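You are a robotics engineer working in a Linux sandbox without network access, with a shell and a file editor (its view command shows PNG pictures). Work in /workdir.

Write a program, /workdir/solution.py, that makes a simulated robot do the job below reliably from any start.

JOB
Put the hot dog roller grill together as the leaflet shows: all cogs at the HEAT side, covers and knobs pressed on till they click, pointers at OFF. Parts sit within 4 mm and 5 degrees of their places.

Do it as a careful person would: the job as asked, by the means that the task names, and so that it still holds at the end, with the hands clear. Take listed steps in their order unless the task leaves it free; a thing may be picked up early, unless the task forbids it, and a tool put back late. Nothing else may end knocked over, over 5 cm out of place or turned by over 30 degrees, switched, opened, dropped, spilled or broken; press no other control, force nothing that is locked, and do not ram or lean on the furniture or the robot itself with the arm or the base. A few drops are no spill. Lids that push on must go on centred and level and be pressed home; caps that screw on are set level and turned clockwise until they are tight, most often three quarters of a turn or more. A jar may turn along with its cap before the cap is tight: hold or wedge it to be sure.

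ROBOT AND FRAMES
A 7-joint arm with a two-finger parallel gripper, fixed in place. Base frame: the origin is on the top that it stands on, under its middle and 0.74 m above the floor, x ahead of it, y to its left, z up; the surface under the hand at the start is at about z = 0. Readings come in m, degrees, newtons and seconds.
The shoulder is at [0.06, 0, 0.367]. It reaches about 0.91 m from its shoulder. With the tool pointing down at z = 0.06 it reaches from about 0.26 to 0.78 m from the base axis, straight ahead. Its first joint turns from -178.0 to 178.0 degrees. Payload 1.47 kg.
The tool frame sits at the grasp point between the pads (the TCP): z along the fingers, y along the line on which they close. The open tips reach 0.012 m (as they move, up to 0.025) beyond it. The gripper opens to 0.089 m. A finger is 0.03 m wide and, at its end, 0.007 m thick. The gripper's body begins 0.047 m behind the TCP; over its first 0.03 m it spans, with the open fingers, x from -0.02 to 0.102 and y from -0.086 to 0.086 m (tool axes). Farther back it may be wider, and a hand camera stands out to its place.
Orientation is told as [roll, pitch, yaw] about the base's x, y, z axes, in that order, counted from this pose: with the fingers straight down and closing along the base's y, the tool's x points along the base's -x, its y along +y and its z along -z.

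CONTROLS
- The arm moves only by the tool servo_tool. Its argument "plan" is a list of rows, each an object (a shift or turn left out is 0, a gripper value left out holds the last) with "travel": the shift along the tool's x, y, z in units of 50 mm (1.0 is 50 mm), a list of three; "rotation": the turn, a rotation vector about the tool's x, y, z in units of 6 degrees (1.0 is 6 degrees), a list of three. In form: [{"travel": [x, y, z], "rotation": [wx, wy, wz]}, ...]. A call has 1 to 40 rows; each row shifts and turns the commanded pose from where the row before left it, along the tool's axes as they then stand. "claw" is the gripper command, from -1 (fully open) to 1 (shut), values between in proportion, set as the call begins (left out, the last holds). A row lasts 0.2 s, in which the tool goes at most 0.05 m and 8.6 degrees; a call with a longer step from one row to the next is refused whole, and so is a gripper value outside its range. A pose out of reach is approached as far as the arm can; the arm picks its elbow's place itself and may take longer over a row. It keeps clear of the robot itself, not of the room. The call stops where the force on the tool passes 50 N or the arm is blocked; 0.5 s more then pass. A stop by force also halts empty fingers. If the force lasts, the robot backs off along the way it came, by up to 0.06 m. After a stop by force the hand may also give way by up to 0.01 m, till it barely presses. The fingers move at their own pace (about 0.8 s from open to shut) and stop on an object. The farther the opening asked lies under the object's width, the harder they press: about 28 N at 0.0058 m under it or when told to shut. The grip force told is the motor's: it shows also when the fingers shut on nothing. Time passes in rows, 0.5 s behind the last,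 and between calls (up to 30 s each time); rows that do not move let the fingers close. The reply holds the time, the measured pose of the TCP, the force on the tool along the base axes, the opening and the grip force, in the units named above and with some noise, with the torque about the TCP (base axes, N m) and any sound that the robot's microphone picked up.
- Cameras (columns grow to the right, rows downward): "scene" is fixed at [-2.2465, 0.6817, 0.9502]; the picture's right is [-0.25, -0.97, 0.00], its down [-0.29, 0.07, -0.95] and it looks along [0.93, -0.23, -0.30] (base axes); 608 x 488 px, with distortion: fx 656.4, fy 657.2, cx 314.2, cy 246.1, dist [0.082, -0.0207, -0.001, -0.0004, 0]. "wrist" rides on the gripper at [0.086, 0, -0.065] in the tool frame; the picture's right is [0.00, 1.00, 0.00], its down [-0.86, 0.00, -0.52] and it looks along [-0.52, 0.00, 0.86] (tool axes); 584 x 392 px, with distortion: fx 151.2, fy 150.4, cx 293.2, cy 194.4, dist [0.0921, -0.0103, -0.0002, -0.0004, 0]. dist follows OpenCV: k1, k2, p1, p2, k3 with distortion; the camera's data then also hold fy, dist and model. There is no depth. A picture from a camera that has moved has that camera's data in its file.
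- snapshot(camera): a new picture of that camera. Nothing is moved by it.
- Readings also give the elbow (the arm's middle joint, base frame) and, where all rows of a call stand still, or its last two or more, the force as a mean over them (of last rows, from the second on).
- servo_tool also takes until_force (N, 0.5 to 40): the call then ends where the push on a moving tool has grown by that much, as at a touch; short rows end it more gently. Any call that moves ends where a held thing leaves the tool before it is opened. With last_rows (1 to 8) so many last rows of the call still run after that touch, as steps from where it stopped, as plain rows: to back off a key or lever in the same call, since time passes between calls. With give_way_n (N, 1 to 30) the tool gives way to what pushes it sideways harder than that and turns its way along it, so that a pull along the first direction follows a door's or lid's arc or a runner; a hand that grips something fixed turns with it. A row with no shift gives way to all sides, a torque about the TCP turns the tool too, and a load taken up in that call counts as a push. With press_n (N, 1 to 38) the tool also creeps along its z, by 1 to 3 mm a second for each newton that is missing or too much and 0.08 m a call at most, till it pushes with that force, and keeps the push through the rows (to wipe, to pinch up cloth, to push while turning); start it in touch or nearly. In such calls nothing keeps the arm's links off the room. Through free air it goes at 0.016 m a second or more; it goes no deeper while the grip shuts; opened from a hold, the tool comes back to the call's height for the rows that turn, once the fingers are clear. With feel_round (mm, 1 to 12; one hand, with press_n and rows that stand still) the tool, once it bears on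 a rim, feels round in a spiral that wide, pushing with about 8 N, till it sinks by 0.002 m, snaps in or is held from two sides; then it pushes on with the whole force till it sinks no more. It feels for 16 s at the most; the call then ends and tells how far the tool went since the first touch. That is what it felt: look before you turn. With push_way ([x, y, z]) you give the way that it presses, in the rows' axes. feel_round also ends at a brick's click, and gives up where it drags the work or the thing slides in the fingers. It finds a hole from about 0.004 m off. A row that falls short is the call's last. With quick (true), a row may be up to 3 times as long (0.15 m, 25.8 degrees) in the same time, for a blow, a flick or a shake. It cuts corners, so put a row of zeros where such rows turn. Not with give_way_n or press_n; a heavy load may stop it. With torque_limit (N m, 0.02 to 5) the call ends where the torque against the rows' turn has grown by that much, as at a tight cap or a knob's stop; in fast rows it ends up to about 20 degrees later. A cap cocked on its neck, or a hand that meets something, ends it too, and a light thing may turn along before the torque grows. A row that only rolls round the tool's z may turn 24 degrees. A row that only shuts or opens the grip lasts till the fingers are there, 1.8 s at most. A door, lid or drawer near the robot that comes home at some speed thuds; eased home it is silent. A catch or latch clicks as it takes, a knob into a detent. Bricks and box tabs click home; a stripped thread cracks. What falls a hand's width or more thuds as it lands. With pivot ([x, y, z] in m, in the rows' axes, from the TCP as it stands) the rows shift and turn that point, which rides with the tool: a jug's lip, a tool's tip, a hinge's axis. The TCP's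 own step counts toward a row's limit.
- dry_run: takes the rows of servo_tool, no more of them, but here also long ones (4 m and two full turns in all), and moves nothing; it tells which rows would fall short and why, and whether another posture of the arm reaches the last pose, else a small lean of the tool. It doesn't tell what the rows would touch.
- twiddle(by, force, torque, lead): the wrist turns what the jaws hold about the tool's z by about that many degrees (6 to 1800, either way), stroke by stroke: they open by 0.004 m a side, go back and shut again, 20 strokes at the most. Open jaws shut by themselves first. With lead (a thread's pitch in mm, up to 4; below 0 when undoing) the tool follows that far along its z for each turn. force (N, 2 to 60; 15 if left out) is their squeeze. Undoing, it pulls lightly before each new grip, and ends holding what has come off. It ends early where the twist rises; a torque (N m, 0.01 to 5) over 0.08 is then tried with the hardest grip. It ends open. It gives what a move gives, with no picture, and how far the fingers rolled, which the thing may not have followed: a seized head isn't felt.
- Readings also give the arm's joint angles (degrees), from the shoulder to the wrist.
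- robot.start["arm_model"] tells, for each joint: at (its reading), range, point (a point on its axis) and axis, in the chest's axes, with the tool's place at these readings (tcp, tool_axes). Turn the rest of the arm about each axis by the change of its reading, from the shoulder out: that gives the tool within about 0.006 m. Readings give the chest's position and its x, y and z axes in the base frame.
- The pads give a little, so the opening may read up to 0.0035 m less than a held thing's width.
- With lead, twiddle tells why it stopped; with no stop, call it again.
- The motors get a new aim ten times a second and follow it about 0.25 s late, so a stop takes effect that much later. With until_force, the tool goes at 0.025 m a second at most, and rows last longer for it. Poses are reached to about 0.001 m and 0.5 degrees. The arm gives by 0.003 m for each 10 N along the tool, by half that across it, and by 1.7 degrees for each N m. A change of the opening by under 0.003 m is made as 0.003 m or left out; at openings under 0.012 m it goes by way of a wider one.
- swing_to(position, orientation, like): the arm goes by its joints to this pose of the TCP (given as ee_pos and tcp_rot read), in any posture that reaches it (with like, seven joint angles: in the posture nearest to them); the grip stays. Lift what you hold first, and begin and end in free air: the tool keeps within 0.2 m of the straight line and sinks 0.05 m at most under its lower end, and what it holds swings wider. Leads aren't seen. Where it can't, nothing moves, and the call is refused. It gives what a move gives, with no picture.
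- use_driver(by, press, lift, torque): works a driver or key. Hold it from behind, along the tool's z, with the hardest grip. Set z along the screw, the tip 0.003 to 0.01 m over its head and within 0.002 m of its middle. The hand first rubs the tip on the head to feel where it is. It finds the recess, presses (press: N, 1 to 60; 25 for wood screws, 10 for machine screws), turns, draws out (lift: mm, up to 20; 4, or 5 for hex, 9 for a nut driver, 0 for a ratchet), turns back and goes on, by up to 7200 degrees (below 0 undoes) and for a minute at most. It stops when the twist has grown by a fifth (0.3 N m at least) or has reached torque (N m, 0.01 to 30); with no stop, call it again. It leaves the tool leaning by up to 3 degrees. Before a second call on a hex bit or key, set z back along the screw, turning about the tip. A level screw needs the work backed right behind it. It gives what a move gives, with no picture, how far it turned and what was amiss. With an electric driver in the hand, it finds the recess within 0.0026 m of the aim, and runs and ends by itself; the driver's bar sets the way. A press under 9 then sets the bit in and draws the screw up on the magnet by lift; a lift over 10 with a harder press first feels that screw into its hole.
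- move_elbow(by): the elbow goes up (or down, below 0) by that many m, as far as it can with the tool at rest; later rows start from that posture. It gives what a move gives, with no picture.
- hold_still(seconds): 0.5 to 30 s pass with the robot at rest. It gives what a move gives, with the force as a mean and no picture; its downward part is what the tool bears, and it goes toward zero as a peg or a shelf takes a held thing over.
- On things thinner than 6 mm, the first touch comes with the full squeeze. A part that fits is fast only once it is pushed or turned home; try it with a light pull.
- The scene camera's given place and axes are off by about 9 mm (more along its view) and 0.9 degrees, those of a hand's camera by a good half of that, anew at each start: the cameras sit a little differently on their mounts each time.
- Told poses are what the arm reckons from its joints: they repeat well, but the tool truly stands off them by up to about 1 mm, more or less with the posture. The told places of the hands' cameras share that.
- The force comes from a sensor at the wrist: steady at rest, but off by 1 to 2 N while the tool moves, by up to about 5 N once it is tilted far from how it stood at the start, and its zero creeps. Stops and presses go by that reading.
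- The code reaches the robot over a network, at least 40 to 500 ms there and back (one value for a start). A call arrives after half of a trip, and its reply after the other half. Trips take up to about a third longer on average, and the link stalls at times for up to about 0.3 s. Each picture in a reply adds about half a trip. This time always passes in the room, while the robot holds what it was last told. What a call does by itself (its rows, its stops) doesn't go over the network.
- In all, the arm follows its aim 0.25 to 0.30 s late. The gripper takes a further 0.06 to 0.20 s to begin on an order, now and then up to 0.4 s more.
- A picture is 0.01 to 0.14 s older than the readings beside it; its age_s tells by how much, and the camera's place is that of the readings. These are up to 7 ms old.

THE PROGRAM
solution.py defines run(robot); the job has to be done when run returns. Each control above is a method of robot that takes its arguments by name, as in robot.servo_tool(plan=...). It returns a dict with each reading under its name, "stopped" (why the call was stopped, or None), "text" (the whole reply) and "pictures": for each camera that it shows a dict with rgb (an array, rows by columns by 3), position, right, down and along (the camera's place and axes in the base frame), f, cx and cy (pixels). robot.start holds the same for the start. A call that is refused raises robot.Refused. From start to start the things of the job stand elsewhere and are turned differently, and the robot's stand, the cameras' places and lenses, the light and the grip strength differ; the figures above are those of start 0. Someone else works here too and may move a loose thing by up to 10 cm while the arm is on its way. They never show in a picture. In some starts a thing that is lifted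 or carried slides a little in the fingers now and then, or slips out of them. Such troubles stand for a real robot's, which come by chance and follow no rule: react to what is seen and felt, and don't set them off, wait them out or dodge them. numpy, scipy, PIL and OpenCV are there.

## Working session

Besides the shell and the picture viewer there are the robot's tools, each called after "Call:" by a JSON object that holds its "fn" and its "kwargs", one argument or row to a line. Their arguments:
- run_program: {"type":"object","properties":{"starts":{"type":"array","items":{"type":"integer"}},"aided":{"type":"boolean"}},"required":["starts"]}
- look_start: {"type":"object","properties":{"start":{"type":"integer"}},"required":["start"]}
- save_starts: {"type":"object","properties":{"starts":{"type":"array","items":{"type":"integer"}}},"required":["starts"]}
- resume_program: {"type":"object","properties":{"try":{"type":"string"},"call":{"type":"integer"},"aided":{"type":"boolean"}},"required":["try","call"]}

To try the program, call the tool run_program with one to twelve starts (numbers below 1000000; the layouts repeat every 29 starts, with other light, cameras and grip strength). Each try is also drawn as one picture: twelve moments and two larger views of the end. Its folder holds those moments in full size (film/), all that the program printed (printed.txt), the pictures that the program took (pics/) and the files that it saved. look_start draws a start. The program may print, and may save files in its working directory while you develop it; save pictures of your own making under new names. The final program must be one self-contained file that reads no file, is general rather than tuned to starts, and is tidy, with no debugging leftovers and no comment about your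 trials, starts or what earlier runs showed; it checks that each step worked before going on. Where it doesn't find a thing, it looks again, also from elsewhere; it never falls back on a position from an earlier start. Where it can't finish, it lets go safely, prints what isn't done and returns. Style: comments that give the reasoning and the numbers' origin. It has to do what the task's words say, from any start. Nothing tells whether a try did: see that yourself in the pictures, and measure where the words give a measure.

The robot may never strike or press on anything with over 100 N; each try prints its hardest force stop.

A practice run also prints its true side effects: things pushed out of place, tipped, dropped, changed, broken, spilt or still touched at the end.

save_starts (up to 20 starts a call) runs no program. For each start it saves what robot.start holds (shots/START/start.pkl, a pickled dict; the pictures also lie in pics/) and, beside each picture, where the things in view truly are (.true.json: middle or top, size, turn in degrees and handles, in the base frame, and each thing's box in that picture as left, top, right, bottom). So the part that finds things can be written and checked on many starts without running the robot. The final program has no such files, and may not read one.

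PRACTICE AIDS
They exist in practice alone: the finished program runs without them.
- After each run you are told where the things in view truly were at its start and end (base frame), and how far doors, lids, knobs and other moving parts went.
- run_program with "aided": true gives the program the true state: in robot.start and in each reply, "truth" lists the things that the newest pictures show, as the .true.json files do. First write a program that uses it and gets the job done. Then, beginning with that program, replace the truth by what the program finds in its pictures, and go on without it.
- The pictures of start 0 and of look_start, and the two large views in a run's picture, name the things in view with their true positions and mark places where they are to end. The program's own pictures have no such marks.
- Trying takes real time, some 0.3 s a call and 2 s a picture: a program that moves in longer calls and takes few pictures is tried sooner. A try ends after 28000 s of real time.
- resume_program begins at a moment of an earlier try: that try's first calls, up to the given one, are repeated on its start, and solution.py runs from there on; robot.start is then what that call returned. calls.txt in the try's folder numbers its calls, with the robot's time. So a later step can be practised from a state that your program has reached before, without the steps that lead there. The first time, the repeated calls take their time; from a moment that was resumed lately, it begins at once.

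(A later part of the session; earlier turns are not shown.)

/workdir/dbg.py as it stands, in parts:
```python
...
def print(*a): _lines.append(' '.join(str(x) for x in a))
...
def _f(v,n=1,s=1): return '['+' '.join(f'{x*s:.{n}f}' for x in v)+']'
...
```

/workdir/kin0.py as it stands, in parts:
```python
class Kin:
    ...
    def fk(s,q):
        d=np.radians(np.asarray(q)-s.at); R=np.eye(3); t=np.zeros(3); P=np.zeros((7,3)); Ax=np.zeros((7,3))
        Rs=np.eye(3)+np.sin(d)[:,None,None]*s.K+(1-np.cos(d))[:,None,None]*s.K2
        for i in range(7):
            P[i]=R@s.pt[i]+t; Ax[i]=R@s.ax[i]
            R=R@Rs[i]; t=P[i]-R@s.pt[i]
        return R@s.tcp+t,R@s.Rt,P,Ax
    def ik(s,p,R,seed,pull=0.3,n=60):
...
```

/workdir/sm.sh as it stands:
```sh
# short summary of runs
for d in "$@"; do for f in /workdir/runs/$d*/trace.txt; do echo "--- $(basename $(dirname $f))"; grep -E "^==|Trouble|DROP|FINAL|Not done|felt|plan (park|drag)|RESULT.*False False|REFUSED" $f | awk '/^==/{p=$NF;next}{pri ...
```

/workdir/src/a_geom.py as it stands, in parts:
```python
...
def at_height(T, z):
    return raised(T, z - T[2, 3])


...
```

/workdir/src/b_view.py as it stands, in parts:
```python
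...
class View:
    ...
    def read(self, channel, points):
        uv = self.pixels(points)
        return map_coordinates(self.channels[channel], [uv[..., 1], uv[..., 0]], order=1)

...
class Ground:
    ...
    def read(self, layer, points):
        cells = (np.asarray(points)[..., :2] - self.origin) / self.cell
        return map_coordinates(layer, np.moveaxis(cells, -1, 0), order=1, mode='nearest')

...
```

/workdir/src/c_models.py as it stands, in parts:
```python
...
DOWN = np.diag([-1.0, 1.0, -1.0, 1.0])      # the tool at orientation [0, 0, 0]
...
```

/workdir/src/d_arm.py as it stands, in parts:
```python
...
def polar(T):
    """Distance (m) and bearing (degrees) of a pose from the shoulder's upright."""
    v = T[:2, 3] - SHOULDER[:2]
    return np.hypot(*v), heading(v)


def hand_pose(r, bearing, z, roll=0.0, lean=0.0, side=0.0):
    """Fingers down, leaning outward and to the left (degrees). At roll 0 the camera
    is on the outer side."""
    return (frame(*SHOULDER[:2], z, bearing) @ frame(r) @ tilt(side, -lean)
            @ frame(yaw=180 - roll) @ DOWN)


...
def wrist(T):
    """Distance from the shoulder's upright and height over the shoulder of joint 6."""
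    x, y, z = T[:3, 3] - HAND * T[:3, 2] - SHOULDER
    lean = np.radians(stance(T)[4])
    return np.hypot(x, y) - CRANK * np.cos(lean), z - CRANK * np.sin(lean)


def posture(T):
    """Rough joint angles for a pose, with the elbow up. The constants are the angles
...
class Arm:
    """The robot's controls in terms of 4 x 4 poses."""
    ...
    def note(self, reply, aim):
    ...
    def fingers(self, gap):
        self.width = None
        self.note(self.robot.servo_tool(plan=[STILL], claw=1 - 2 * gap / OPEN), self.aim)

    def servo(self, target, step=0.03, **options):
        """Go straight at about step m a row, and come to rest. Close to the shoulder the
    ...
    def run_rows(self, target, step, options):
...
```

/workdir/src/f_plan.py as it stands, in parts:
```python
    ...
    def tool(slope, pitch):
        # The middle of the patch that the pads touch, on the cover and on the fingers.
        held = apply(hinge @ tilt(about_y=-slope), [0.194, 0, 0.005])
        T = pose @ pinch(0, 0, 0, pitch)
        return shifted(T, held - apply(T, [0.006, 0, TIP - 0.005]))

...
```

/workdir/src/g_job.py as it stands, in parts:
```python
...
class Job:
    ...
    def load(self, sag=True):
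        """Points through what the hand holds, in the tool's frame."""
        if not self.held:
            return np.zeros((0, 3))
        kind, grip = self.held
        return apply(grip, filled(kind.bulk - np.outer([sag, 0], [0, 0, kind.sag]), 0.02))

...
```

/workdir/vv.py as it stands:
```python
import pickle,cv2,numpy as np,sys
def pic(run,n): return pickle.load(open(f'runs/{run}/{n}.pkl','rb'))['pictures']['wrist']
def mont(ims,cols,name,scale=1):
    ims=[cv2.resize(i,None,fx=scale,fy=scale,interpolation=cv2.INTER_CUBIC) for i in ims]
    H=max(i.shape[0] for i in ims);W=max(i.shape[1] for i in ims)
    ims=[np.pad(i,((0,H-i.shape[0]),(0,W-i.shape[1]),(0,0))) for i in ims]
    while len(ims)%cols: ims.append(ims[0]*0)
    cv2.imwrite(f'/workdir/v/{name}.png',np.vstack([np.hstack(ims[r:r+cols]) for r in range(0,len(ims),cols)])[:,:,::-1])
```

```bash
cd /workdir; sh sm.sh 036
```

```text
--- 036_start119
[2] roller: it is not where it was seen.
[4]   felt -1.0 False
[6]   felt -1.0 False
[10] FINAL ok 1/0 1/0 1/0 1/0 0/0 2/0 1/0 1/0 1/0 1/0
--- 036_start125
[6] roller: it is not where it was seen.
[6]   plan park [0.20 -49.33 0.09 67.66 1.24 -4.47] [0.29 -83.11 0.03 126.89 6.00 8.00]
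[6] roller: the fingers missed it.
[6]   #227 swing_to REFUSED it found no way there; nothing moved
[6] roller: the arm fell short.
[6]   #238 swing_to REFUSED it found no way there; nothing moved
[6]   #246 swing_to REFUSED it found no way there; nothing moved
[6]   #248 swing_to REFUSED it found no way there; nothing moved
[6]   #250 swing_to REFUSED it found no way there; nothing moved
     12 [9] control knob: the arm fell short.
[9] Not done: control knob, control knob
--- 036_start127
[6] roller: it is not where it was seen.
[6]   #188 swing_to REFUSED it found no way there; nothing moved
[10] FINAL ok 1/0 1/0 1/0 2/0 0/0 1/0 0/0 2/0 1/1 2/1
--- 036_start129
[2]   felt -0.8 False
[6] roller: it slipped out of the fingers.
[6]   DROPPED roller from [215 335 69] grill frame [-191 -114 69] [([0.213, 0.335, 0.024], -173.0, 3, [0.007, 0.04]), ([0.311, 0.138, 0.086], -94.0, 11, [0.067, 0.105])]
[9] control knob: it slipped out of the fingers.
[9]   DROPPED control knob from [319 -96 55] grill frame [234 17 55] [([0.328, -0.107, 0.01], -149.0, 0, [0.0, 0.02]), ([0.277, -0.323, 0.01], 119.0, 0, [0.0, 0.02])]
[10] control knob: the arm fell short.
[10] FINAL ok 2/0 3/0 2/0 1/0 1/0 0/1 0/1 2/1 1/0 1/1
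--- 036_start130
[2]   felt -0.7 False
[10] control knob: it slipped out of the fingers.
[10]   DROPPED control knob from [265 -124 55] grill frame [358 -47 55] [([0.264, -0.127, 0.01], 138.0, 0, [0.0, 0.02]), ([0.188, 0.317, 0.06], -88.0, 0, [0.05, 0.07])]
[10]   #317 swing_to REFUSED it found no way there; nothing moved
[10]   #321 swing_to REFUSED it found no way there; nothing moved
[10] FINAL ok 1/0 2/0 0/0 0/0 1/0 1/0 1/0 1/0 0/0 1/0
--- 036_start132
[3]   felt -0.9 False
[4]   felt -0.8 False
[10] FINAL ok 1/0 1/0 2/0 1/0 0/0 0/0 1/0 1/0 1/0 1/1
--- 036_start133
      2 [9] control knob: the arm fell short.
[10] control knob: it is not where it was seen.
[10] FINAL ok 2/0 1/0 0/0 1/0 1/0 0/0 1/0 0/0 1/0 1/0
--- 036_start135
[6]   felt -1.0 False
[10] FINAL ok 1/0 1/0 0/0 1/0 1/0 1/0 1/0 0/0 1/0 0/1
--- 036_start136
[2]   felt -1.2 False
[4] roller: it is not in its place.
[4]   plan park [0.34 3.81 0.12 41.36 1.40 5.31] [0.32 -34.96 0.03 -5.39 -10.40 4.07]
[5] roller: it is not where it was seen.
[6]   felt -1.2 False
     12 [9] control knob: the arm fell short.
[9] Not done: control knob, control knob
--- 036_start138
[1] drip pan: it is not where it was seen.
[4] roller: it is not in its place.
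[5] roller: it does not go in.
[6]   plan drag [0.26 3.31 0.05 -88.32 0.00 0.00] [0.25 14.31 0.05 -77.32 0.00 0.00]
[6]   felt -0.8 False
     11 [8] bearing cover: it does not go in.
[8] bearing cover: it slipped out of the fingers.
[8] Not done: bearing cover, control knob, control knob
[8] FINAL BAD 0/0 1/0 0/0 14/5 1/0 2/0 1/0 149/18 443/126 275/126
--- 036_start142
[2]   felt -1.0 False
[4] roller: it is not in its place.
[4]   #142 swing_to REFUSED it found no way there; nothing moved
[4]   plan park [0.33 -40.95 0.12 42.05 11.19 2.77] [0.41 -72.94 0.03 -72.94 -9.56 2.93]
[5]   felt 12.2 False
      5 [8] bearing cover: it does not go in.
[8] bearing cover: it is not where it was seen.
      6 [8] bearing cover: it does not go in.
[8] Not done: bearing cover, control knob, control knob
[8] FINAL BAD 2/0 1/0 1/0 0/0 15/0 1/0 1/0 198/-6 553/84 385/84
--- 036_start143
[3]   felt -0.6 False
[4] roller: it is not in its place.
[4]   #151 swing_to REFUSED it found no way there; nothing moved
[4]   plan park [0.33 -43.25 0.12 47.96 12.74 0.20] [0.41 -72.94 0.03 -72.94 -9.56 2.93]
[9] control knob: the way is blocked.
[10] control knob: it is not where it was seen.
[10] FINAL ok 1/0 1/0 1/0 1/0 1/0 1/0 0/0 0/0 1/1 1/0
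```

```bash
cd /workdir && for s in 125 136; do echo "--- $s"; grep -n -m1 -B22 -A14 "control knob: the arm fell short" runs/036_start$s/trace.txt | cut -c1-330; done
```

```text
--- 125
519-  #381 swing  t726 [291.7 -488.6 89.4] [-0.1 -16.9 -155.7] F[0.3 -0.1 -0.7] M[-0.01 0.04 0.00] g30.0 q[-48 37 -13 109 -15 38 -71]  
520-  #382 swing  t728 [258.4 -418.7 89.5] [0.2 -16.9 -173.5] F[0.2 -0.4 -0.5] M[0.04 0.04 -0.03] g30.0 q[-46 29 -14 123 -15 37 -52]  
521-  #383 swing  t729 [225.5 -348.1 89.7] [-0.1 -17.1 168.3] F[0.3 -0.1 -0.5] M[0.00 0.04 -0.02] g30.0 q[-47 20 -12 136 -14 37 -35]  
522-  #384 servo plan=6 t731 [225.0 -348.3 165.9] [-0.1 -17.1 168.3] F[0.5 0.0 -0.4] M[-0.01 0.06 -0.02] g30.0 q[-46 8 -13 135 -14 49 -37]  
523-  #385 swing  t732 [195.8 -286.6 165.9] [0.0 -16.7 152.4] F[0.2 -0.3 -0.2] M[0.04 0.02 -0.03] g30.0 q[-61 -1 1 147 -12 49 -23]  
524-  #386 swing  t733 [166.8 -225.8 165.1] [-0.2 -17.0 136.7] F[0.5 0.0 -0.2] M[-0.01 0.06 0.00] g30.0 q[-67 -12 6 158 -5 50 -14]  
525-  #387 swing  t735 [192.3 -122.6 165.4] [0.1 -17.1 158.6] F[0.5 -0.2 -0.4] M[0.03 0.07 -0.02] g30.0 q[-42 -28 6 171 -3 53 -14]  
526-  #388 servo plan=6 t737 [164.4 -39.9 165.1] [-0.1 -17.1 -179.7] F[0.3 0.1 -0.3] M[-0.02 0.05 -0.01] g30.0 q[16 -62 -44 181 -40 78 15]  
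527-  #389 servo plan=8 until=8 t739 [164.0 -39.6 137.7] [-0.1 -17.0 -179.7] F[0.3 0.0 -0.2] M[0.00 0.04 -0.02] g30.0 q[26 -65 -65 181 -58 80 24]  
528-  #390 snap
529-  grip [0. 0. 0.] [-0. -0. -0.] 1.0 TRUE[0.1 0.4 -0.7] yaw-0.3 tilt1
530-  local grill [-0.3  0.3 -0.2] 0.11 0.84 113
531-  #391 servo plan=3 t741 [164.0 -39.8 135.0] [-0.1 -17.1 -179.7] F[0.2 0.0 -0.3] M[0.00 0.02 -0.02] g30.0 q[26 -64 -66 181 -58 80 24]  
532-  #392 servo plan=30 until=6 give_=2 t747 [165.1 -39.3 85.5] [-0.1 -17.1 -179.7] F[0.3 0.2 1.1] M[0.02 0.03 -0.01] g30.0 q[38 -50 -88 179 -75 64 31] stopped in row 27: TOUCH 
533-  touch at [-0.7  0.4  1. ] 0.2
534-  #393 servo plan=10 press=14 push_=[0.29404032523230395, 0.001668172660654988, 0.9557915590426898] give_=3 t749 [164.7 -38.9 84.1] [-0.1 -17.4 -179.7] F[-2.5 -0.3 14.5] M[-0.01 0.17 -0.04] g30.0 q[40 -50 -88 179 -75 64 32]  {'heard': 'snap'}
535-  #394 servo plan=1 claw=0.1 t751 [164.7 -39.0 84.0] [-0.1 -17.4 -179.7] F[0.2 -0.2 -0.2] M[0.02 0.03 -0.02] g39.6 q[40 -49 -88 179 -75 64 32]  
536-  #395 servo plan=7 t753 [164.1 -39.4 126.5] [-0.2 -17.0 -179.7] F[0.3 0.0 -0.7] M[-0.01 0.06 -0.01] g39.9 q[27 -63 -69 181 -61 77 25]  
537-  #396 servo plan=4 t754 [164.5 -39.7 143.7] [-0.1 -16.8 -179.7] F[0.1 -0.2 -0.2] M[0.01 0.02 -0.02] g39.9 q[25 -68 -63 181 -56 82 24]  {'out of reach, approached as far as the arm can': "row 1 (row 1: the arm would meet the robot's body; short by 0.008 m and 0.0 degrees)"}
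538-  #397 move_ by=-0.08 t756 [164.3 -39.6 143.5] [-0.2 -17.0 -179.7] F[0.5 -0.2 -0.1] M[0.02 0.07 -0.02] g39.9 q[26 -68 -64 181 -57 83 25]  
539-  #398 servo plan=4 t757 [164.3 -39.6 143.6] [-0.2 -17.0 -179.7] F[0.4 -0.2 -0.3] M[0.01 0.06 -0.02] g39.9 q[26 -68 -64 181 -57 83 25]  {'out of reach, approached as far as the arm can': "row 1 (row 1: the arm would meet the robot's body; short by 0.016 m and 0.0 degrees)"}
540-  #399 move_ by=-0.08 t758 [164.3 -39.6 143.6] [-0.2 -17.0 -179.7] F[0.4 -0.2 -0.4] M[0.01 0.07 -0.02] g39.9 q[26 -68 -64 181 -57 83 25]  
541:Trouble with the control knob: the arm fell short.
542-== control knob 9
543-  #400 servo plan=4 t759 [164.3 -39.6 143.6] [-0.2 -17.0 -179.7] F[0.5 0.0 -0.2] M[-0.01 0.08 -0.02] g39.9 q[26 -68 -64 181 -57 83 25]  {'out of reach, approached as far as the arm can': "row 1 (row 1: the arm would meet the robot's body; short by 0.016 m and 0.0 degrees)"}
544-  #401 move_ by=-0.08 t761 [164.3 -39.6 143.6] [-0.2 -17.0 -179.7] F[0.6 -0.1 -0.4] M[0.00 0.09 -0.02] g39.9 q[26 -68 -64 181 -57 83 25]  
545-  #402 servo plan=4 t762 [164.3 -39.6 143.6] [-0.2 -17.0 -179.7] F[0.5 -0.3 -0.3] M[0.03 0.07 -0.03] g39.9 q[26 -68 -64 181 -57 83 25]  {'out of reach, approached as far as the arm can': "row 1 (row 1: the arm would meet the robot's body; short by 0.016 m and 0.0 degrees)"}
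546-  #403 move_ by=-0.08 t764 [164.3 -39.6 143.6] [-0.2 -17.0 -179.7] F[0.3 -0.3 -0.3] M[0.03 0.04 -0.03] g39.9 q[26 -68 -64 181 -57 83 25]  
547-Trouble with the control knob: the arm fell short.
548-== control knob 9
549-  #404 servo plan=4 t765 [164.3 -39.6 143.6] [-0.2 -17.0 -179.7] F[0.5 -0.3 -0.3] M[0.03 0.08 -0.03] g39.9 q[26 -68 -64 181 -57 83 25]  {'out of reach, approached as far as the arm can': "row 1 (row 1: the arm would meet the robot's body; short by 0.016 m and 0.0 degrees)"}
550-  #405 move_ by=-0.08 t766 [164.3 -39.6 143.6] [-0.2 -17.0 -179.7] F[0.4 0.0 -0.1] M[0.00 0.05 -0.02] g39.9 q[26 -68 -64 181 -57 83 25]  {'out of reach, approached as far as the arm can': 'row 1'}
551-  #406 servo plan=4 t766 [164.3 -39.6 143.6] [-0.2 -17.0 -179.7] F[0.3 -0.1 -0.3] M[0.01 0.05 -0.02] g39.9 q[26 -68 -64 181 -57 83 25]  {'out of reach, approached as far as the arm can': "row 1 (row 1: the arm would meet the robot's body; short by 0.016 m and 0.0 degrees)"}
552-  #407 move_ by=-0.08 t767 [164.3 -39.6 143.6] [-0.2 -17.0 -179.7] F[0.6 0.0 -0.2] M[-0.02 0.08 -0.01] g39.9 q[26 -68 -64 181 -57 83 25]  {'out of reach, approached as far as the arm can': 'row 1'}
553-Trouble with the control knob: the arm fell short.
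554-== control knob 9
555-  #408 servo plan=4 t768 [164.3 -39.6 143.6] [-0.2 -17.0 -179.7] F[0.3 -0.2 -0.2] M[0.01 0.04 -0.03] g39.9 q[26 -68 -64 181 -57 83 25]  {'out of reach, approached as far as the arm can': "row 1 (row 1: the arm would meet the robot's body; short by 0.016 m and 0.0 degrees)"}
--- 136
498-  #360 snap
499-  grip [0. 0. 0.] [-0.  0. -0.] 1.0 TRUE[1.5 -1.1 0.2] yaw0.7 tilt0
500-  route [(0.71, -33, 85), (0.39, -33, 85), (0.39, -33, 137), (0.25, -33, 137), (0.16, -6, 137)]
501-  #361 servo plan=4 t822 [657.2 -385.4 84.7] [0.1 -12.0 -5.7] F[0.1 0.0 -1.2] M[0.01 -0.02 -0.02] g30.0 q[-36 59 3 71 5 40 147]  
502-  #362 swing  t824 [588.7 -341.7 84.4] [0.4 -12.1 12.6] F[0.5 -0.1 -1.2] M[0.04 0.05 0.01] g30.0 q[-42 46 8 96 7 31 125]  
503-  #363 swing  t825 [522.0 -298.1 84.5] [0.1 -12.1 31.1] F[1.0 0.0 -2.0] M[0.06 0.09 0.01] g30.0 q[-48 36 13 114 8 27 104]  
504-  #364 swing  t827 [454.7 -255.3 85.3] [0.1 -12.0 49.3] F[0.9 0.3 -1.0] M[-0.02 0.11 0.01] g30.0 q[-48 27 12 129 16 25 79]  
505-  #365 swing  t829 [387.1 -210.9 85.2] [-0.1 -11.8 67.9] F[1.0 0.8 -1.2] M[-0.06 0.14 0.02] g30.0 q[-53 18 16 143 16 24 60]  
506-  #366 servo plan=5 t831 [387.6 -211.3 137.0] [-0.1 -11.9 67.9] F[0.9 0.8 -1.4] M[-0.07 0.13 0.01] g30.0 q[-54 9 16 143 17 33 61]  
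507-  #367 swing  t833 [328.8 -173.5 137.9] [-0.1 -12.0 83.8] F[0.8 0.9 -0.7] M[-0.10 0.13 0.01] g30.0 q[-32 -1 -5 154 18 34 43]  
508-  #368 swing  t834 [269.8 -135.7 137.2] [0.1 -12.1 99.7] F[1.3 1.0 -0.9] M[-0.12 0.21 0.03] g30.0 q[-26 -12 -13 165 9 36 34]  
509-  #369 swing  t836 [255.3 -68.4 137.3] [-0.1 -11.9 113.3] F[0.9 1.4 -0.8] M[-0.16 0.16 0.04] g30.0 q[-20 -22 -7 174 9 37 34]  
510-  #370 servo plan=5 t838 [224.3 -17.0 136.4] [0.0 -12.1 126.5] F[0.8 1.6 -0.5] M[-0.21 0.15 0.04] g30.0 q[-21 -34 11 181 21 43 25]  
511-  #371 servo plan=3 until=8 t839 [224.1 -16.9 133.3] [0.0 -12.1 126.6] F[0.7 1.3 -0.3] M[-0.17 0.13 0.03] g30.0 q[-23 -33 14 181 24 43 23]  
512-  #372 snap
513-  grip [0. 0. 0.] [-0. -0.  0.] 1.0 TRUE[1.7 -0.0 0.2] yaw0.4 tilt0
514-  local grill [-0.1 -0.1  1. ] 0.0 0.91 132
515-  #373 servo plan=3 t842 [224.1 -17.1 131.4] [0.0 -12.1 126.5] F[0.9 1.4 -0.6] M[-0.18 0.16 0.05] g30.0 q[-24 -32 16 181 26 42 22]  
516-  #374 servo plan=30 until=6 give_=2 t844 [224.0 -16.7 117.9] [0.0 -12.1 126.6] F[0.7 1.6 -0.4] M[-0.21 0.13 0.05] g30.0 q[-25 -27 19 181 29 37 20]  {'out of reach, approached as far as the arm can': "row 7 (row 7: the arm would meet the robot's body; short by 0.0 m and 0.0 degrees)"}
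517-  #375 move_ by=-0.08 t846 [224.0 -16.8 118.0] [0.0 -12.1 126.6] F[0.9 1.5 -0.6] M[-0.19 0.16 0.05] g30.0 q[-25 -27 19 181 29 37 20]  {'out of reach, approached as far as the arm can': 'row 1'}
518-  #376 servo plan=23 until=6 give_=2 t847 [223.8 -17.0 116.8] [0.0 -12.1 126.6] F[0.8 1.7 -0.5] M[-0.22 0.14 0.05] g30.0 q[-25 -26 19 181 29 36 20]  {'out of reach, approached as far as the arm can': "row 1 (row 1: the arm would meet the robot's body; short by 0.001 m and 0.0 degrees)"}
519-  #377 move_ by=-0.08 t848 [223.8 -17.0 116.8] [0.0 -12.1 126.6] F[0.8 1.6 -0.3] M[-0.21 0.14 0.05] g30.0 q[-25 -26 19 181 29 36 20]  {'out of reach, approached as far as the arm can': 'row 1'}
520:Trouble with the control knob: the arm fell short.
521-== control knob 9
522-  route [(0.16, -6, 137), (0.25, -41, 137), (0.3, -41, 137), (0.3, -41, 137)]
523-  #378 servo plan=4 t851 [224.0 -16.8 137.0] [0.0 -12.1 126.5] F[0.6 1.5 -0.7] M[-0.19 0.12 0.03] g30.0 q[-26 -35 19 181 27 45 21]  
524-  #379 swing  t852 [251.1 -82.3 137.1] [0.2 -12.1 109.0] F[1.0 1.6 -0.7] M[-0.20 0.17 0.04] g30.0 q[-25 -21 -5 173 10 37 33]  
525-  #380 swing  t854 [249.7 -164.3 137.2] [-0.1 -12.1 91.7] F[1.3 1.1 -1.2] M[-0.11 0.22 0.04] g30.0 q[-34 -12 -13 165 10 36 34]  
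526-  #381 swing  t855 [288.6 -197.6 137.1] [0.1 -12.2 75.0] F[1.0 0.8 -1.2] M[-0.08 0.17 0.03] g30.0 q[-33 -4 -12 157 17 34 44]  
527-  #382 servo plan=17 until=8 t860 [288.7 -197.6 64.6] [0.1 -12.1 75.1] F[0.8 0.6 -0.9] M[-0.06 0.14 0.02] g30.0 q[-34 14 -8 155 37 21 28]  
528-  #383 servo plan=26 until=4 t865 [289.3 -197.6 30.0] [0.1 -12.1 75.2] F[1.0 1.4 0.1] M[-0.14 0.16 0.01] g30.0 q[-35 22 -4 152 48 17 18] stopped in row 20: TOUCH 
529-  #384 servo plan=1 claw=0.1 t866 [289.2 -197.6 30.0] [0.1 -12.1 75.1] F[1.2 0.9 -0.7] M[-0.10 0.18 0.02] g40.0 q[-35 22 -4 152 48 17 18]  
530-  #385 servo plan=7 t869 [288.7 -197.3 74.8] [0.1 -12.1 75.1] F[1.0 1.1 -1.3] M[-0.11 0.17 0.02] g40.0 q[-30 11 -12 156 35 23 30]  
531-  #386 servo plan=6 t871 [288.6 -197.7 175.5] [0.1 -12.1 75.2] F[1.3 0.8 -1.2] M[-0.07 0.22 0.03] g40.0 q[-30 -12 -17 156 10 42 50]  
532-  #387 swing  t874 [354.8 19.7 279.6] [0.3 -0.1 -176.1] F[0.3 0.6 0.0] M[-0.06 0.06 -0.01] g40.0 q[4 -32 0 154 -0 58 0]  
533-  #388 servo plan=3 t875 [354.8 19.7 279.6] [0.1 -0.1 -176.4] F[0.5 0.5 0.1] M[-0.05 0.09 -0.01] g40.0 q[4 -32 0 154 -0 58 0]  
534-  #389 snap
```

```bash
cd /workdir && cat ex.sh; cat e10.py | head -40; python3 - <<'E'
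import pickle,numpy as np
d=pickle.load(open('shots/9/start.pkl','rb'))
import pprint; pprint.pprint(d['arm_model'])
E
sed -n 392,402p runs/036_start125/calls.txt; cat kin0.py | head -50
```

```text
cd /workdir; cat src/[a-y]_*.py $1 dbg.py > solution.py; python3 -m py_compile solution.py

def run(robot):
    job=Job(robot); arm=job.arm
    job.begin(0); room=job.room
    STEPS[:]=[STEPS[7],STEPS[6]]
    def show():
        arm.look(); print('NOW',[(t['centre'],t['yaw'],t['tilt']) for t in robot.truth if t['name']==COVER.name])
    for k in range(2):
        try:
            p=min(room.lying(COVER),key=lambda T:polar(T)[0])
            job.turn_over(p); job.travel(raised(arm.aim,0.1)); show()
            job.survey(room.loose[-1][1])
        except Trouble as e:
            print('Trouble',e); job.recover(COVER)
    for lean in (85,100,75,92):
        try:
            p=min(room.lying(COVER),key=lambda T:polar(T)[0])
            if not upright(p): break
            m=job.handle(COVER,p,lambda T:Move('fit',picks(room,COVER,T,T)[0],T))
            spot=next(s for s in free_spots(room,COVER,p) if abs(stance(s@m.grasp)[3])<25 and 0.4<polar(s)[0]<0.56)
            job.travel(raised(spot@m.grasp,0.15)); A=arm.aim
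            arm.servo(at_height(A@tilt(about_x=lean),0.15)); arm.servo(at_height(arm.aim,0.085)); arm.fingers(0.05); job.held=None
            arm.servo(arm.aim@frame(z=-0.05),0.05); arm.servo(at_height(arm.aim,0.18)); arm.servo(A); show()
            job.survey(spot)
        except Trouble as e:
            print('Trouble',e); job.recover(COVER)
    room.loose=[(k,P) for k,P in room.loose if k is not COVER or P is p]; STEPS[:]=STEPS[:1]
    job.work(); job.retire(); show()
{'at': [91.11, -37.63, -64.76, 120.55, -34.12, 79.75, -141.16],
 'axis': [[0.0, 0.0, 1.0],
          [-0.9998, -0.0193, 0.0],
          [0.0118, -0.6104, 0.792],
          [-0.4401, 0.708, 0.5523],
          [0.7673, 0.616, -0.1783],
          [-0.626, 0.7798, 0.0004],
          [-0.0006, 0.0001, -1.0]],
 'point': [[0.06, 0.0, 0.0],
           [0.06, 0.0, 0.0],
           [0.0635, -0.1789, 0.2321],
           [0.1106, -0.1602, 0.2458],
           [0.4095, 0.024, 0.2478],
           [0.4095, 0.024, 0.2478],
           [0.4687, 0.0716, 0.1508]],
 'range': [[-175.0, 175.0],
           [-116.0, 118.0],
           [-175.0, 175.0],
           [-3.0, 181.0],
           [-175.0, 175.0],
           [-95.0, 178.0],
           [-175.0, 175.0]],
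 'slides': [False, False, False, False, False, False, False],
 'tcp': [0.4686, 0.0716, 0.001],
 'tool_axes': [[-1.0, 0.0015, 0.0006],
               [0.0015, 1.0, 0.0001],
               [-0.0006, 0.0001, -1.0]]}
392 755.8 s move_elbow
393 756.6 s servo_tool
394 758.3 s move_elbow
395 759.4 s servo_tool
396 761.0 s move_elbow
397 761.8 s servo_tool
398 763.5 s move_elbow
399 764.6 s servo_tool
400 765.5 s move_elbow
401 766.4 s servo_tool
402 767.3 s move_elbow
class Kin:
    def __init__(s,start):
        m=start['arm_model']
        C=np.array(start['chest axes']).T; c=np.array(start['chest position'])
        s.at=np.array(m['at']); s.lim=np.array(m['range'])
        s.pt=np.array(m['point'])@C.T+c; s.ax=np.array(m['axis'])@C.T; s.ax/=np.linalg.norm(s.ax,axis=1)[:,None]
        s.tcp=C@m['tcp']+c; s.Rt=C@np.array(m['tool_axes']).T
        s.K=np.array([np.cross(np.eye(3),a) for a in s.ax]); s.K2=s.K@s.K
    def fk(s,q):
        d=np.radians(np.asarray(q)-s.at); R=np.eye(3); t=np.zeros(3); P=np.zeros((7,3)); Ax=np.zeros((7,3))
        Rs=np.eye(3)+np.sin(d)[:,None,None]*s.K+(1-np.cos(d))[:,None,None]*s.K2
        for i in range(7):
            P[i]=R@s.pt[i]+t; Ax[i]=R@s.ax[i]
            R=R@Rs[i]; t=P[i]-R@s.pt[i]
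        return R@s.tcp+t,R@s.Rt,P,Ax
    def ik(s,p,R,seed,pull=0.3,n=60):
        q=np.array(seed,float)
        for i in range(n):
            a,B,P,Ax=s.fk(q)
            e=np.r_[p-a,0.3*Rot.from_matrix(R@B.T).as_rotvec()]
            J=np.vstack([np.cross(Ax,a-P).T,0.3*Ax.T])
            Ji=J.T@np.linalg.inv(J@J.T+1e-5*np.eye(6))
            dq=np.degrees(Ji@e)
            if i<n-10: dq+=pull*(np.eye(7)-Ji@J)@(seed-q)
            q=np.clip(q+dq*min(1,15/np.abs(dq).max()),s.lim[:,0]+2,s.lim[:,1]-2)
        return q,np.linalg.norm(e)
```

```bash
cd /workdir && grep -h "out of reach" runs/03[4-6]*/trace.txt runs/02[678]*/trace.txt | grep -v move_ | sed -E 's/^ *#[0-9]+ //; s/t[0-9]+ //; s/F\[[^]]*\] M\[[^]]*\] //; s/.out of reach, approached as far as the arm can.: //' | cut -c1-220 | awk '{k=$0; gsub(/\.[0-9]/,"",k); if(!(k in s)){s[k]=1; print}}' | head -50
```

```text
servo plan=9 [-2.2 193.0 280.3] [-0.1 -0.1 -11.2] g36.0 q[96 -59 11 167 10 72 -70]  {"row 7 (row 7: the arm would meet the robot's body; short by 0.012 m and 2.0 degrees)"}
servo plan=4 [164.5 -39.7 143.7] [-0.1 -16.8 -179.7] g39.9 q[25 -68 -63 181 -56 82 24]  {"row 1 (row 1: the arm would meet the robot's body; short by 0.008 m and 0.0 degrees)"}
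servo plan=4 [164.3 -39.6 143.6] [-0.2 -17.0 -179.7] g39.9 q[26 -68 -64 181 -57 83 25]  {"row 1 (row 1: the arm would meet the robot's body; short by 0.016 m and 0.0 degrees)"}
servo plan=8 [234.9 18.1 159.6] [0.0 -6.1 146.8] g31.3 q[-13 -46 24 181 27 50 18]  {"row 2 (row 2: the arm would meet the robot's body; short by 0.01 m and 6.0 degrees)"}
servo plan=7 [234.9 18.1 159.6] [0.0 -6.1 146.7] g31.3 q[-13 -46 24 181 27 50 18]  {"row 1 (row 1: the arm would meet the robot's body; short by 0.01 m and 6.0 degrees)"}
servo plan=8 until=8 [218.9 126.0 147.9] [0.0 -0.1 -159.0] g31.2 q[24 -37 24 181 24 36 3]  {"row 4 (row 4: the arm would meet the robot's body; short by 0.005 m and 0.0 degrees)"}
servo plan=6 until=8 [218.8 125.9 147.8] [0.0 -0.1 -159.0] g31.2 q[24 -37 24 181 24 36 3]  {"row 1 (row 1: the arm would meet the robot's body; short by 0.004 m and 0.0 degrees)"}
servo plan=8 until=8 [219.3 125.6 147.9] [-0.1 -0.1 176.3] g31.2 q[24 -37 24 181 24 36 27]  {"row 4 (row 4: the arm would meet the robot's body; short by 0.005 m and 0.0 degrees)"}
servo plan=6 until=8 [219.2 125.6 147.9] [-0.1 -0.2 176.3] g31.2 q[24 -37 24 181 24 36 27]  {"row 1 (row 1: the arm would meet the robot's body; short by 0.004 m and 0.0 degrees)"}
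servo plan=30 until=6 give_=2 [224.0 -16.7 117.9] [0.0 -12.1 126.6] g30.0 q[-25 -27 19 181 29 37 20]  {"row 7 (row 7: the arm would meet the robot's body; short by 0.0 m and 0.0 degrees)"}
servo plan=23 until=6 give_=2 [223.8 -17.0 116.8] [0.0 -12.1 126.6] g30.0 q[-25 -26 19 181 29 36 20]  {"row 1 (row 1: the arm would meet the robot's body; short by 0.001 m and 0.0 degrees)"}
servo plan=7 [222.1 -15.5 87.9] [-0.1 -11.9 126.8] g40.0 q[-13 -13 7 181 28 22 20]  {"row 2 (row 2: the arm would meet the robot's body; short by 0.007 m and 0.0 degrees)"}
servo plan=6 [221.7 -15.5 87.7] [0.0 -11.9 126.8] g40.0 q[-13 -13 7 181 28 22 20]  {"row 1 (row 1: the arm would meet the robot's body; short by 0.009 m and 0.0 degrees)"}
servo plan=5 [221.7 -15.5 87.7] [0.0 -11.9 126.8] g40.0 q[-13 -13 7 181 28 22 20]  {"row 1 (row 1: the arm would meet the robot's body; short by 0.029 m and 0.0 degrees)"}
servo plan=7 [172.0 98.2 93.1] [-0.2 -11.9 -133.4] g40.0 q[70 -20 -43 181 -34 30 16]  {"row 2 (row 2: the arm would meet the robot's body; short by 0.003 m and 0.0 degrees)"}
servo plan=5 [264.3 -3.4 140.5] [0.2 0.0 166.9] g35.5 q[-14 -34 23 181 24 33 -2]  {"row 1 (row 1: the arm would meet the robot's body; short by 0.019 m and 0.0 degrees)"}
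servo plan=5 [264.4 -3.6 138.3] [0.2 0.0 166.8] g35.5 q[-14 -33 24 181 24 32 -2]  {"row 1 (row 1: the arm would meet the robot's body; short by 0.02 m and 0.0 degrees)"}
servo plan=7 [172.5 97.8 91.0] [0.0 -11.9 -133.6] g40.0 q[70 -18 -42 181 -34 29 16]  {"row 2 (row 2: the arm would meet the robot's body; short by 0.004 m and 0.0 degrees)"}
servo plan=4 [172.1 -173.4 171.1] [0.0 0.0 13.9] g40.0 q[-72 -44 22 179 22 44 95]  {"row 2 (row 2: the arm would meet the robot's body; short by 0.004 m and 0.0 degrees)"}
servo plan=4 [192.4 -78.2 155.5] [0.1 -11.8 141.3] g70.4 q[-38 -41 9 180 9 53 1]  {"row 1 (row 1: the arm would meet the robot's body; short by 0.003 m and 0.0 degrees)"}
servo plan=4 [239.7 -148.9 219.8] [-0.1 0.0 -99.5] g0.0 q[-47 -43 9 171 7 52 -126]  {"row 1 (row 1: the arm would meet the robot's body; short by 0.023 m and 6.0 degrees)"}
servo plan=4 [248.1 -136.2 219.7] [-0.1 -0.1 -96.0] g0.0 q[-54 -45 22 170 19 54 -134]  {"row 1 (row 1: the arm would meet the robot's body; short by 0.009 m and 2.0 degrees)"}
```

```bash
cd /workdir && cat > t35.py <<'E'
from lib import *
Rot=Rotation
exec(open('kin0.py').read())
K=Kin(pickle.load(open('shots/9/start.pkl','rb'))); K.lim[3,1]=200
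for r,lean in ((0.112,-17),(0.165,-12),(0.14,-19)):
  for z in (0.085,0.125,0.175):
    T=hand_pose(r,0,z,0,lean); q=posture(T); print('r',r,'lean',lean,'z',z,np.round(wrist(T),3))
    for k in range(9):
        q,e=K.ik(T[:3,3],T[:3,:3],q,pull=0)
        a,B,P,Ax=K.fk(q)
        print('   ',q.round(0),'elbow',P[3].round(2),'j6',P[5].round(3),round(e,4))
        J=np.vstack([np.cross(Ax,a-P).T,Ax.T]); n=np.linalg.svd(J)[2][-1]; n*=np.sign(n[2]); q=q+n*13/n[2] if abs(n[2])>0.3 else q+n*20
E
python3 t35.py
```

```text
r 0.112 lean -17 z 0.085 [ 0.112 -0.024]
    [ -0. -17.   0. 185.  -0.  29.  -0.] elbow [0.03 0.   0.66] j6 [ 0.171 -0.     0.343] 0.0
    [ -8. -17.  13. 185.  10.  29.  -6.] elbow [0.03 0.02 0.66] j6 [0.172 0.007 0.343] 0.0
    [-16. -18.  26. 185.  20.  30. -11.] elbow [0.03 0.03 0.66] j6 [0.173 0.015 0.343] 0.0
    [-24. -19.  39. 184.  30.  31. -17.] elbow [0.02 0.05 0.66] j6 [0.175 0.022 0.342] 0.0
    [-33. -21.  52. 183.  39.  34. -22.] elbow [0.02 0.07 0.65] j6 [0.177 0.029 0.342] 0.0
    [-41. -25.  64. 182.  49.  37. -28.] elbow [0.01 0.1  0.64] j6 [0.18  0.036 0.341] 0.0
    [-48. -31.  76. 181.  59.  44. -34.] elbow [0.   0.14 0.62] j6 [0.184 0.043 0.339] 0.0
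    [-52. -44.  86. 180.  70.  56. -41.] elbow [-0.02  0.19  0.58] j6 [0.189 0.05  0.338] 0.0
    [-52. -67.  96. 178.  82.  79. -47.] elbow [-0.06  0.25  0.47] j6 [0.194 0.055 0.336] 0.0
r 0.112 lean -17 z 0.125 [0.112 0.016]
    [ -0. -38.   0. 185.  -0.  49.  -0.] elbow [-0.08  0.    0.63] j6 [ 0.171 -0.     0.383] 0.0
    [ -7. -38.  13. 185.  11.  50.  -7.] elbow [-0.08  0.03  0.63] j6 [0.172 0.009 0.383] 0.0
    [-14. -39.  26. 185.  22.  52. -13.] elbow [-0.08  0.06  0.62] j6 [0.173 0.017 0.383] 0.0
    [-22. -42.  39. 184.  33.  54. -20.] elbow [-0.08  0.09  0.61] j6 [0.176 0.025 0.382] 0.0
    [-30. -46.  51. 183.  43.  59. -26.] elbow [-0.08  0.13  0.59] j6 [0.179 0.033 0.381] 0.0
    [-37. -54.  63. 182.  53.  67. -33.] elbow [-0.09  0.17  0.56] j6 [0.183 0.041 0.38 ] 0.0
    [-43. -66.  74. 180.  63.  78. -40.] elbow [-0.09  0.22  0.5 ] j6 [0.188 0.049 0.378] 0.0
    [-48. -86.  85. 179.  72.  98. -47.] elbow [-0.1   0.25  0.39] j6 [0.195 0.056 0.376] 0.0
    [-49. -99.  90. 178.  77. 110. -50.] elbow [-0.09  0.25  0.32] j6 [0.198 0.059 0.375] 0.0
r 0.112 lean -17 z 0.175 [0.112 0.066]
    [ -0. -54.  -0. 182.  -0.  69.  -0.] elbow [-0.15  0.    0.58] j6 [ 0.171 -0.     0.433] 0.0
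    [ -9. -55.  13. 182.  10.  70.  -8.] elbow [-0.15  0.04  0.58] j6 [0.172 0.01  0.433] 0.0
    [-17. -57.  26. 181.  21.  72. -16.] elbow [-0.14  0.09  0.57] j6 [0.174 0.02  0.432] 0.0
    [-26. -61.  38. 180.  31.  77. -24.] elbow [-0.14  0.13  0.54] j6 [0.178 0.03  0.431] 0.0
    [-35. -69.  50. 179.  40.  83. -32.] elbow [-0.13  0.18  0.51] j6 [0.183 0.041 0.43 ] 0.0
    [-45. -80.  61. 177.  50.  94. -42.] elbow [-0.11  0.23  0.44] j6 [0.19  0.051 0.428] 0.0
    [ -54. -100.   71.  175.   58.  112.  -54.] elbow [-0.07  0.27  0.33] j6 [0.201 0.061 0.424] 0.0
    [ -59. -113.   75.  174.   61.  124.  -61.] elbow [-0.04  0.26  0.27] j6 [0.208 0.066 0.422] 0.0
    [ -60. -114.   75.  174.   62.  125.  -61.] elbow [-0.03  0.26  0.26] j6 [0.209 0.067 0.422] 0.0
r 0.165 lean -12 z 0.085 [ 0.142 -0.025]
    [ -0. -10.   0. 179.  -0.  23.   0.] elbow [0.06 0.   0.66] j6 [ 0.202 -0.     0.342] 0.0
    [-10. -10.  13. 179.   7.  23.  -4.] elbow [0.06 0.01 0.66] j6 [0.202 0.006 0.342] 0.0
    [-20. -10.  26. 179.  14.  23.  -9.] elbow [0.06 0.02 0.66] j6 [0.203 0.011 0.342] 0.0
    [-30. -11.  39. 178.  22.  24. -13.] elbow [0.06 0.04 0.66] j6 [0.204 0.017 0.342] 0.0
    [-40. -13.  52. 178.  30.  25. -18.] elbow [0.06 0.05 0.66] j6 [0.206 0.024 0.341] 0.0
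    [-49. -16.  64. 177.  39.  27. -24.] elbow [0.06 0.07 0.66] j6 [0.209 0.031 0.341] 0.0
    [-57. -21.  76. 176.  49.  31. -31.] elbow [0.05 0.1  0.65] j6 [0.213 0.04  0.34 ] 0.0
    [-63. -31.  86. 174.  62.  40. -40.] elbow [0.04 0.15 0.62] j6 [0.219 0.048 0.339] 0.0
    [-64. -53.  93. 172.  77.  61. -48.] elbow [0.   0.24 0.54] j6 [0.227 0.057 0.337] 0.0
r 0.165 lean -12 z 0.125 [0.142 0.015]
    [ -0. -26.   0. 179.  -0.  39.  -0.] elbow [-0.02  0.    0.65] j6 [ 0.202 -0.     0.382] 0.0
    [ -9. -26.  13. 179.  10.  39.  -6.] elbow [-0.02  0.02  0.65] j6 [0.202 0.008 0.382] 0.0
    [-18. -28.  26. 179.  20.  40. -12.] elbow [-0.02  0.05  0.65] j6 [0.204 0.016 0.382] 0.0
    [-27. -30.  39. 178.  29.  43. -19.] elbow [-0.02  0.08  0.64] j6 [0.206 0.025 0.381] 0.0
    [-36. -34.  51. 177.  39.  46. -26.] elbow [-0.03  0.11  0.63] j6 [0.209 0.033 0.381] 0.0
    [-45. -41.  63. 176.  50.  53. -33.] elbow [-0.03  0.16  0.6 ] j6 [0.214 0.041 0.38 ] 0.0
    [-52. -53.  74. 174.  61.  63. -41.] elbow [-0.04  0.21  0.56] j6 [0.22  0.049 0.378] 0.0
    [-58. -75.  83. 173.  72.  83. -49.] elbow [-0.05  0.27  0.45] j6 [0.227 0.057 0.377] 0.0
    [-59. -88.  87. 172.  77.  96. -52.] elbow [-0.04  0.28  0.38] j6 [0.23  0.06  0.376] 0.0
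r 0.165 lean -12 z 0.175 [0.142 0.065]
    [ -0. -41.  -0. 177.  -0.  57.  -0.] elbow [-0.09  0.    0.62] j6 [ 0.202 -0.     0.432] 0.0
    [-10. -42.  13. 177.  10.  57.  -7.] elbow [-0.09  0.04  0.62] j6 [0.203 0.01  0.432] 0.0
    [-20. -44.  26. 176.  20.  59. -15.] elbow [-0.09  0.08  0.61] j6 [0.204 0.019 0.432] 0.0
    [-29. -48.  38. 175.  30.  63. -23.] elbow [-0.09  0.12  0.59] j6 [0.208 0.029 0.431] 0.0
    [-39. -55.  50. 174.  40.  69. -31.] elbow [-0.08  0.17  0.56] j6 [0.212 0.039 0.43 ] 0.0
    [-49. -66.  61. 173.  51.  79. -40.] elbow [-0.07  0.23  0.51] j6 [0.219 0.049 0.428] 0.0
    [-59. -87.  71. 170.  61.  97. -51.] elbow [-0.05  0.28  0.4 ] j6 [0.229 0.059 0.426] 0.0
    [ -64. -100.   74.  169.   66.  109.  -56.] elbow [-0.02  0.28  0.33] j6 [0.235 0.063 0.425] 0.0
    [ -69. -113.   75.  168.   69.  122.  -61.] elbow [0.01 0.27 0.26] j6 [0.241 0.067 0.424] 0.0
r 0.14 lean -19 z 0.085 [ 0.149 -0.024]
    [ -0.  -9.  -0. 178.  -0.  30.   0.] elbow [0.07 0.   0.66] j6 [ 0.208 -0.     0.343] 0.0
    [-11.  -9.  13. 178.   5.  30.  -3.] elbow [0.07 0.01 0.66] j6 [0.209 0.004 0.343] 0.0
    [-22.  -9.  26. 178.  10.  30.  -7.] elbow [0.07 0.02 0.66] j6 [0.209 0.009 0.343] 0.0
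    [-32. -10.  39. 177.  16.  31. -10.] elbow [0.07 0.03 0.66] j6 [0.21  0.014 0.343] 0.0
    [-42. -12.  52. 177.  23.  32. -15.] elbow [0.07 0.05 0.66] j6 [0.211 0.019 0.342] 0.0
    [-51. -15.  64. 177.  31.  34. -20.] elbow [0.06 0.07 0.66] j6 [0.213 0.026 0.342] 0.0
    [-59. -20.  76. 176.  42.  37. -27.] elbow [0.06 0.1  0.65] j6 [0.216 0.034 0.34 ] 0.0
    [-65. -30.  86. 174.  54.  45. -36.] elbow [0.05 0.15 0.62] j6 [0.222 0.044 0.338] 0.0
    [-66. -51.  94. 172.  70.  63. -46.] elbow [0.01 0.23 0.55] j6 [0.23  0.054 0.336] 0.0
r 0.14 lean -19 z 0.125 [0.149 0.016]
    [ -0. -24.  -0. 178.  -0.  45.  -0.] elbow [-0.01  0.    0.66] j6 [ 0.208 -0.     0.383] 0.0
    [-10. -25.  13. 178.   8.  46.  -5.] elbow [-0.01  0.02  0.65] j6 [0.209 0.007 0.383] 0.0
    [-19. -26.  26. 178.  16.  47. -11.] elbow [-0.01  0.05  0.65] j6 [0.21  0.014 0.383] 0.0
    [-29. -28.  39. 177.  25.  49. -17.] elbow [-0.02  0.08  0.64] j6 [0.212 0.022 0.382] 0.0
    [-38. -33.  51. 176.  34.  52. -23.] elbow [-0.02  0.11  0.63] j6 [0.214 0.03  0.381] 0.0
    [-46. -39.  63. 175.  44.  57. -30.] elbow [-0.02  0.15  0.61] j6 [0.218 0.038 0.38 ] 0.0
    [-54. -51.  74. 174.  55.  67. -39.] elbow [-0.03  0.21  0.56] j6 [0.224 0.047 0.378] 0.0
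    [-59. -71.  83. 172.  66.  85. -48.] elbow [-0.04  0.26  0.47] j6 [0.232 0.056 0.375] 0.0
    [-61. -85.  87. 171.  71.  97. -52.] elbow [-0.04  0.28  0.4 ] j6 [0.236 0.06  0.374] 0.0
r 0.14 lean -19 z 0.175 [0.149 0.066]
    [ -0. -39.  -0. 175.  -0.  63.  -0.] elbow [-0.08  0.    0.63] j6 [ 0.208 -0.     0.433] 0.0
    [-10. -40.  13. 175.   9.  63.  -7.] elbow [-0.08  0.04  0.62] j6 [0.209 0.009 0.433] 0.0
    [-20. -42.  26. 175.  17.  65. -14.] elbow [-0.08  0.08  0.62] j6 [0.211 0.018 0.432] 0.0
    [-30. -46.  38. 174.  26.  68. -21.] elbow [-0.08  0.12  0.6 ] j6 [0.213 0.028 0.431] 0.0
    [-40. -53.  50. 173.  36.  73. -30.] elbow [-0.08  0.17  0.57] j6 [0.218 0.037 0.43 ] 0.0
    [-50. -64.  62. 172.  46.  82. -39.] elbow [-0.07  0.22  0.52] j6 [0.224 0.048 0.428] 0.0
    [-60. -83.  71. 170.  56.  98. -51.] elbow [-0.04  0.27  0.42] j6 [0.235 0.059 0.424] 0.0
    [-64. -96.  75. 168.  60. 110. -57.] elbow [-0.02  0.29  0.35] j6 [0.241 0.064 0.422] 0.0
    [ -68. -109.   77.  167.   63.  122.  -63.] elbow [0.   0.28 0.28] j6 [0.248 0.068 0.42 ] 0.0
```

```bash
cd /workdir && cat > e11.py <<'E'

def run(robot):
    arm=Arm(robot); arm.servo(at_height(arm.aim,0.35)); arm.fingers(0.04)
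    def go(T,step):
        arm.run_rows(T,step,{})
        bad=[v for k,v in arm.state.items() if k.startswith('out of reach')]
        if bad: arm.aim=arm.tool
        return ('X' if bad else 'ok')+f' z{arm.tool[2,3]*1000:.0f} r{polar(arm.tool)[0]*1000:.0f} q'+_f(arm.state['joint angles'][1:6],0)
    def swing(T,q3):
        like=posture(T); like[2]=q3; like[0]-=0.7*q3; like[4]=0.8*q3; like[6]-=0.5*q3
        angles=Rotation.from_matrix((T@DOWN)[:3,:3]).as_euler('xyz',degrees=True)
        arm.note(robot.swing_to(position=T[:3,3].tolist(),like=like.tolist(),orientation=angles.tolist()),T)
    b=-15
    for r,lean in ((0.112,-17),(0.128,-17),(0.165,-8),(0.2,0)):
        for q3 in (-60,-35,0,35,60):
            try:
                swing(hand_pose(0.3,b,0.25,0,0),0)
                swing(hand_pose(r+0.07,b,0.165,0,lean),q3); s=f'RES r{r} lean{lean} q3 {q3}: '+_f(arm.state['joint angles'][1:6],0)
                for z,step in ((0.165,0.03),(0.135,0.005),(0.085,0.002),(0.13,0.01),(0.175,0.03)):
                    s+=' | '+go(hand_pose(r,b,z,0,lean),step)
                    if 'X' in s: break
                s+=' || out '+go(hand_pose(r+0.08,b,arm.aim[2,3]+0.02,0,lean),0.02)
                print(s)
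            except (Trouble,robot.Refused) as e: print('RES',r,lean,q3,e)
E
sh ex.sh e11.py
```

```text
(no output)
```

Call:
{"fn": "run_program", "kwargs": {
  "starts": [130],
  "aided": true
}}

```text
start 130: the program ran to its end; ended at 422 s after 162 calls; force stops 0; side effects: none; picture: runs/037_start130/film.png
truly, at the start (base frame, m): roller grill middle [0.299, 0.235, 0.055], turned -88.0 degrees; drip pan middle [0.213, -0.033, 0.009], turned -88.0 degrees; roller middle [0.201, 0.637, 0.024], turned 19.0 degrees; roller middle [0.217, 0.591, 0.024], turned -161.0 degrees; roller middle [0.232, 0.548, 0.024], turned 19.0 degrees; roller middle [0.247, 0.503, 0.024], turned 19.0 degrees; roller middle [0.262, 0.458, 0.024], turned -161.0 degrees; bearing cover middle [0.387, -0.087, 0.008], turned -173.0 degrees; control knob middle [0.246, -0.16, 0.01], turned -155.0 degrees; bearing cover middle [0.451, -0.078, 0.008], turned -3.0 degrees; grill leaflet middle [0.596, 0.191, 0.133], turned -88.0 degrees
truly, at the end (base frame, m): roller grill middle [0.299, 0.235, 0.055], turned -88.0 degrees; drip pan middle [0.213, -0.033, 0.009], turned -88.0 degrees; roller middle [0.201, 0.637, 0.024], turned 19.0 degrees; roller middle [0.217, 0.591, 0.024], turned -161.0 degrees; roller middle [0.232, 0.548, 0.024], turned 19.0 degrees; roller middle [0.247, 0.503, 0.024], turned 19.0 degrees; roller middle [0.262, 0.458, 0.024], turned -161.0 degrees; bearing cover middle [0.387, -0.087, 0.008], turned -173.0 degrees; control knob middle [0.246, -0.16, 0.01], turned -155.0 degrees; bearing cover middle [0.451, -0.078, 0.008], turned -3.0 degrees; control knob middle [0.114, -0.26, 0.01], turned 66.0 degrees; grill leaflet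 middle [0.596, 0.191, 0.133], turned -88.0 degrees
```

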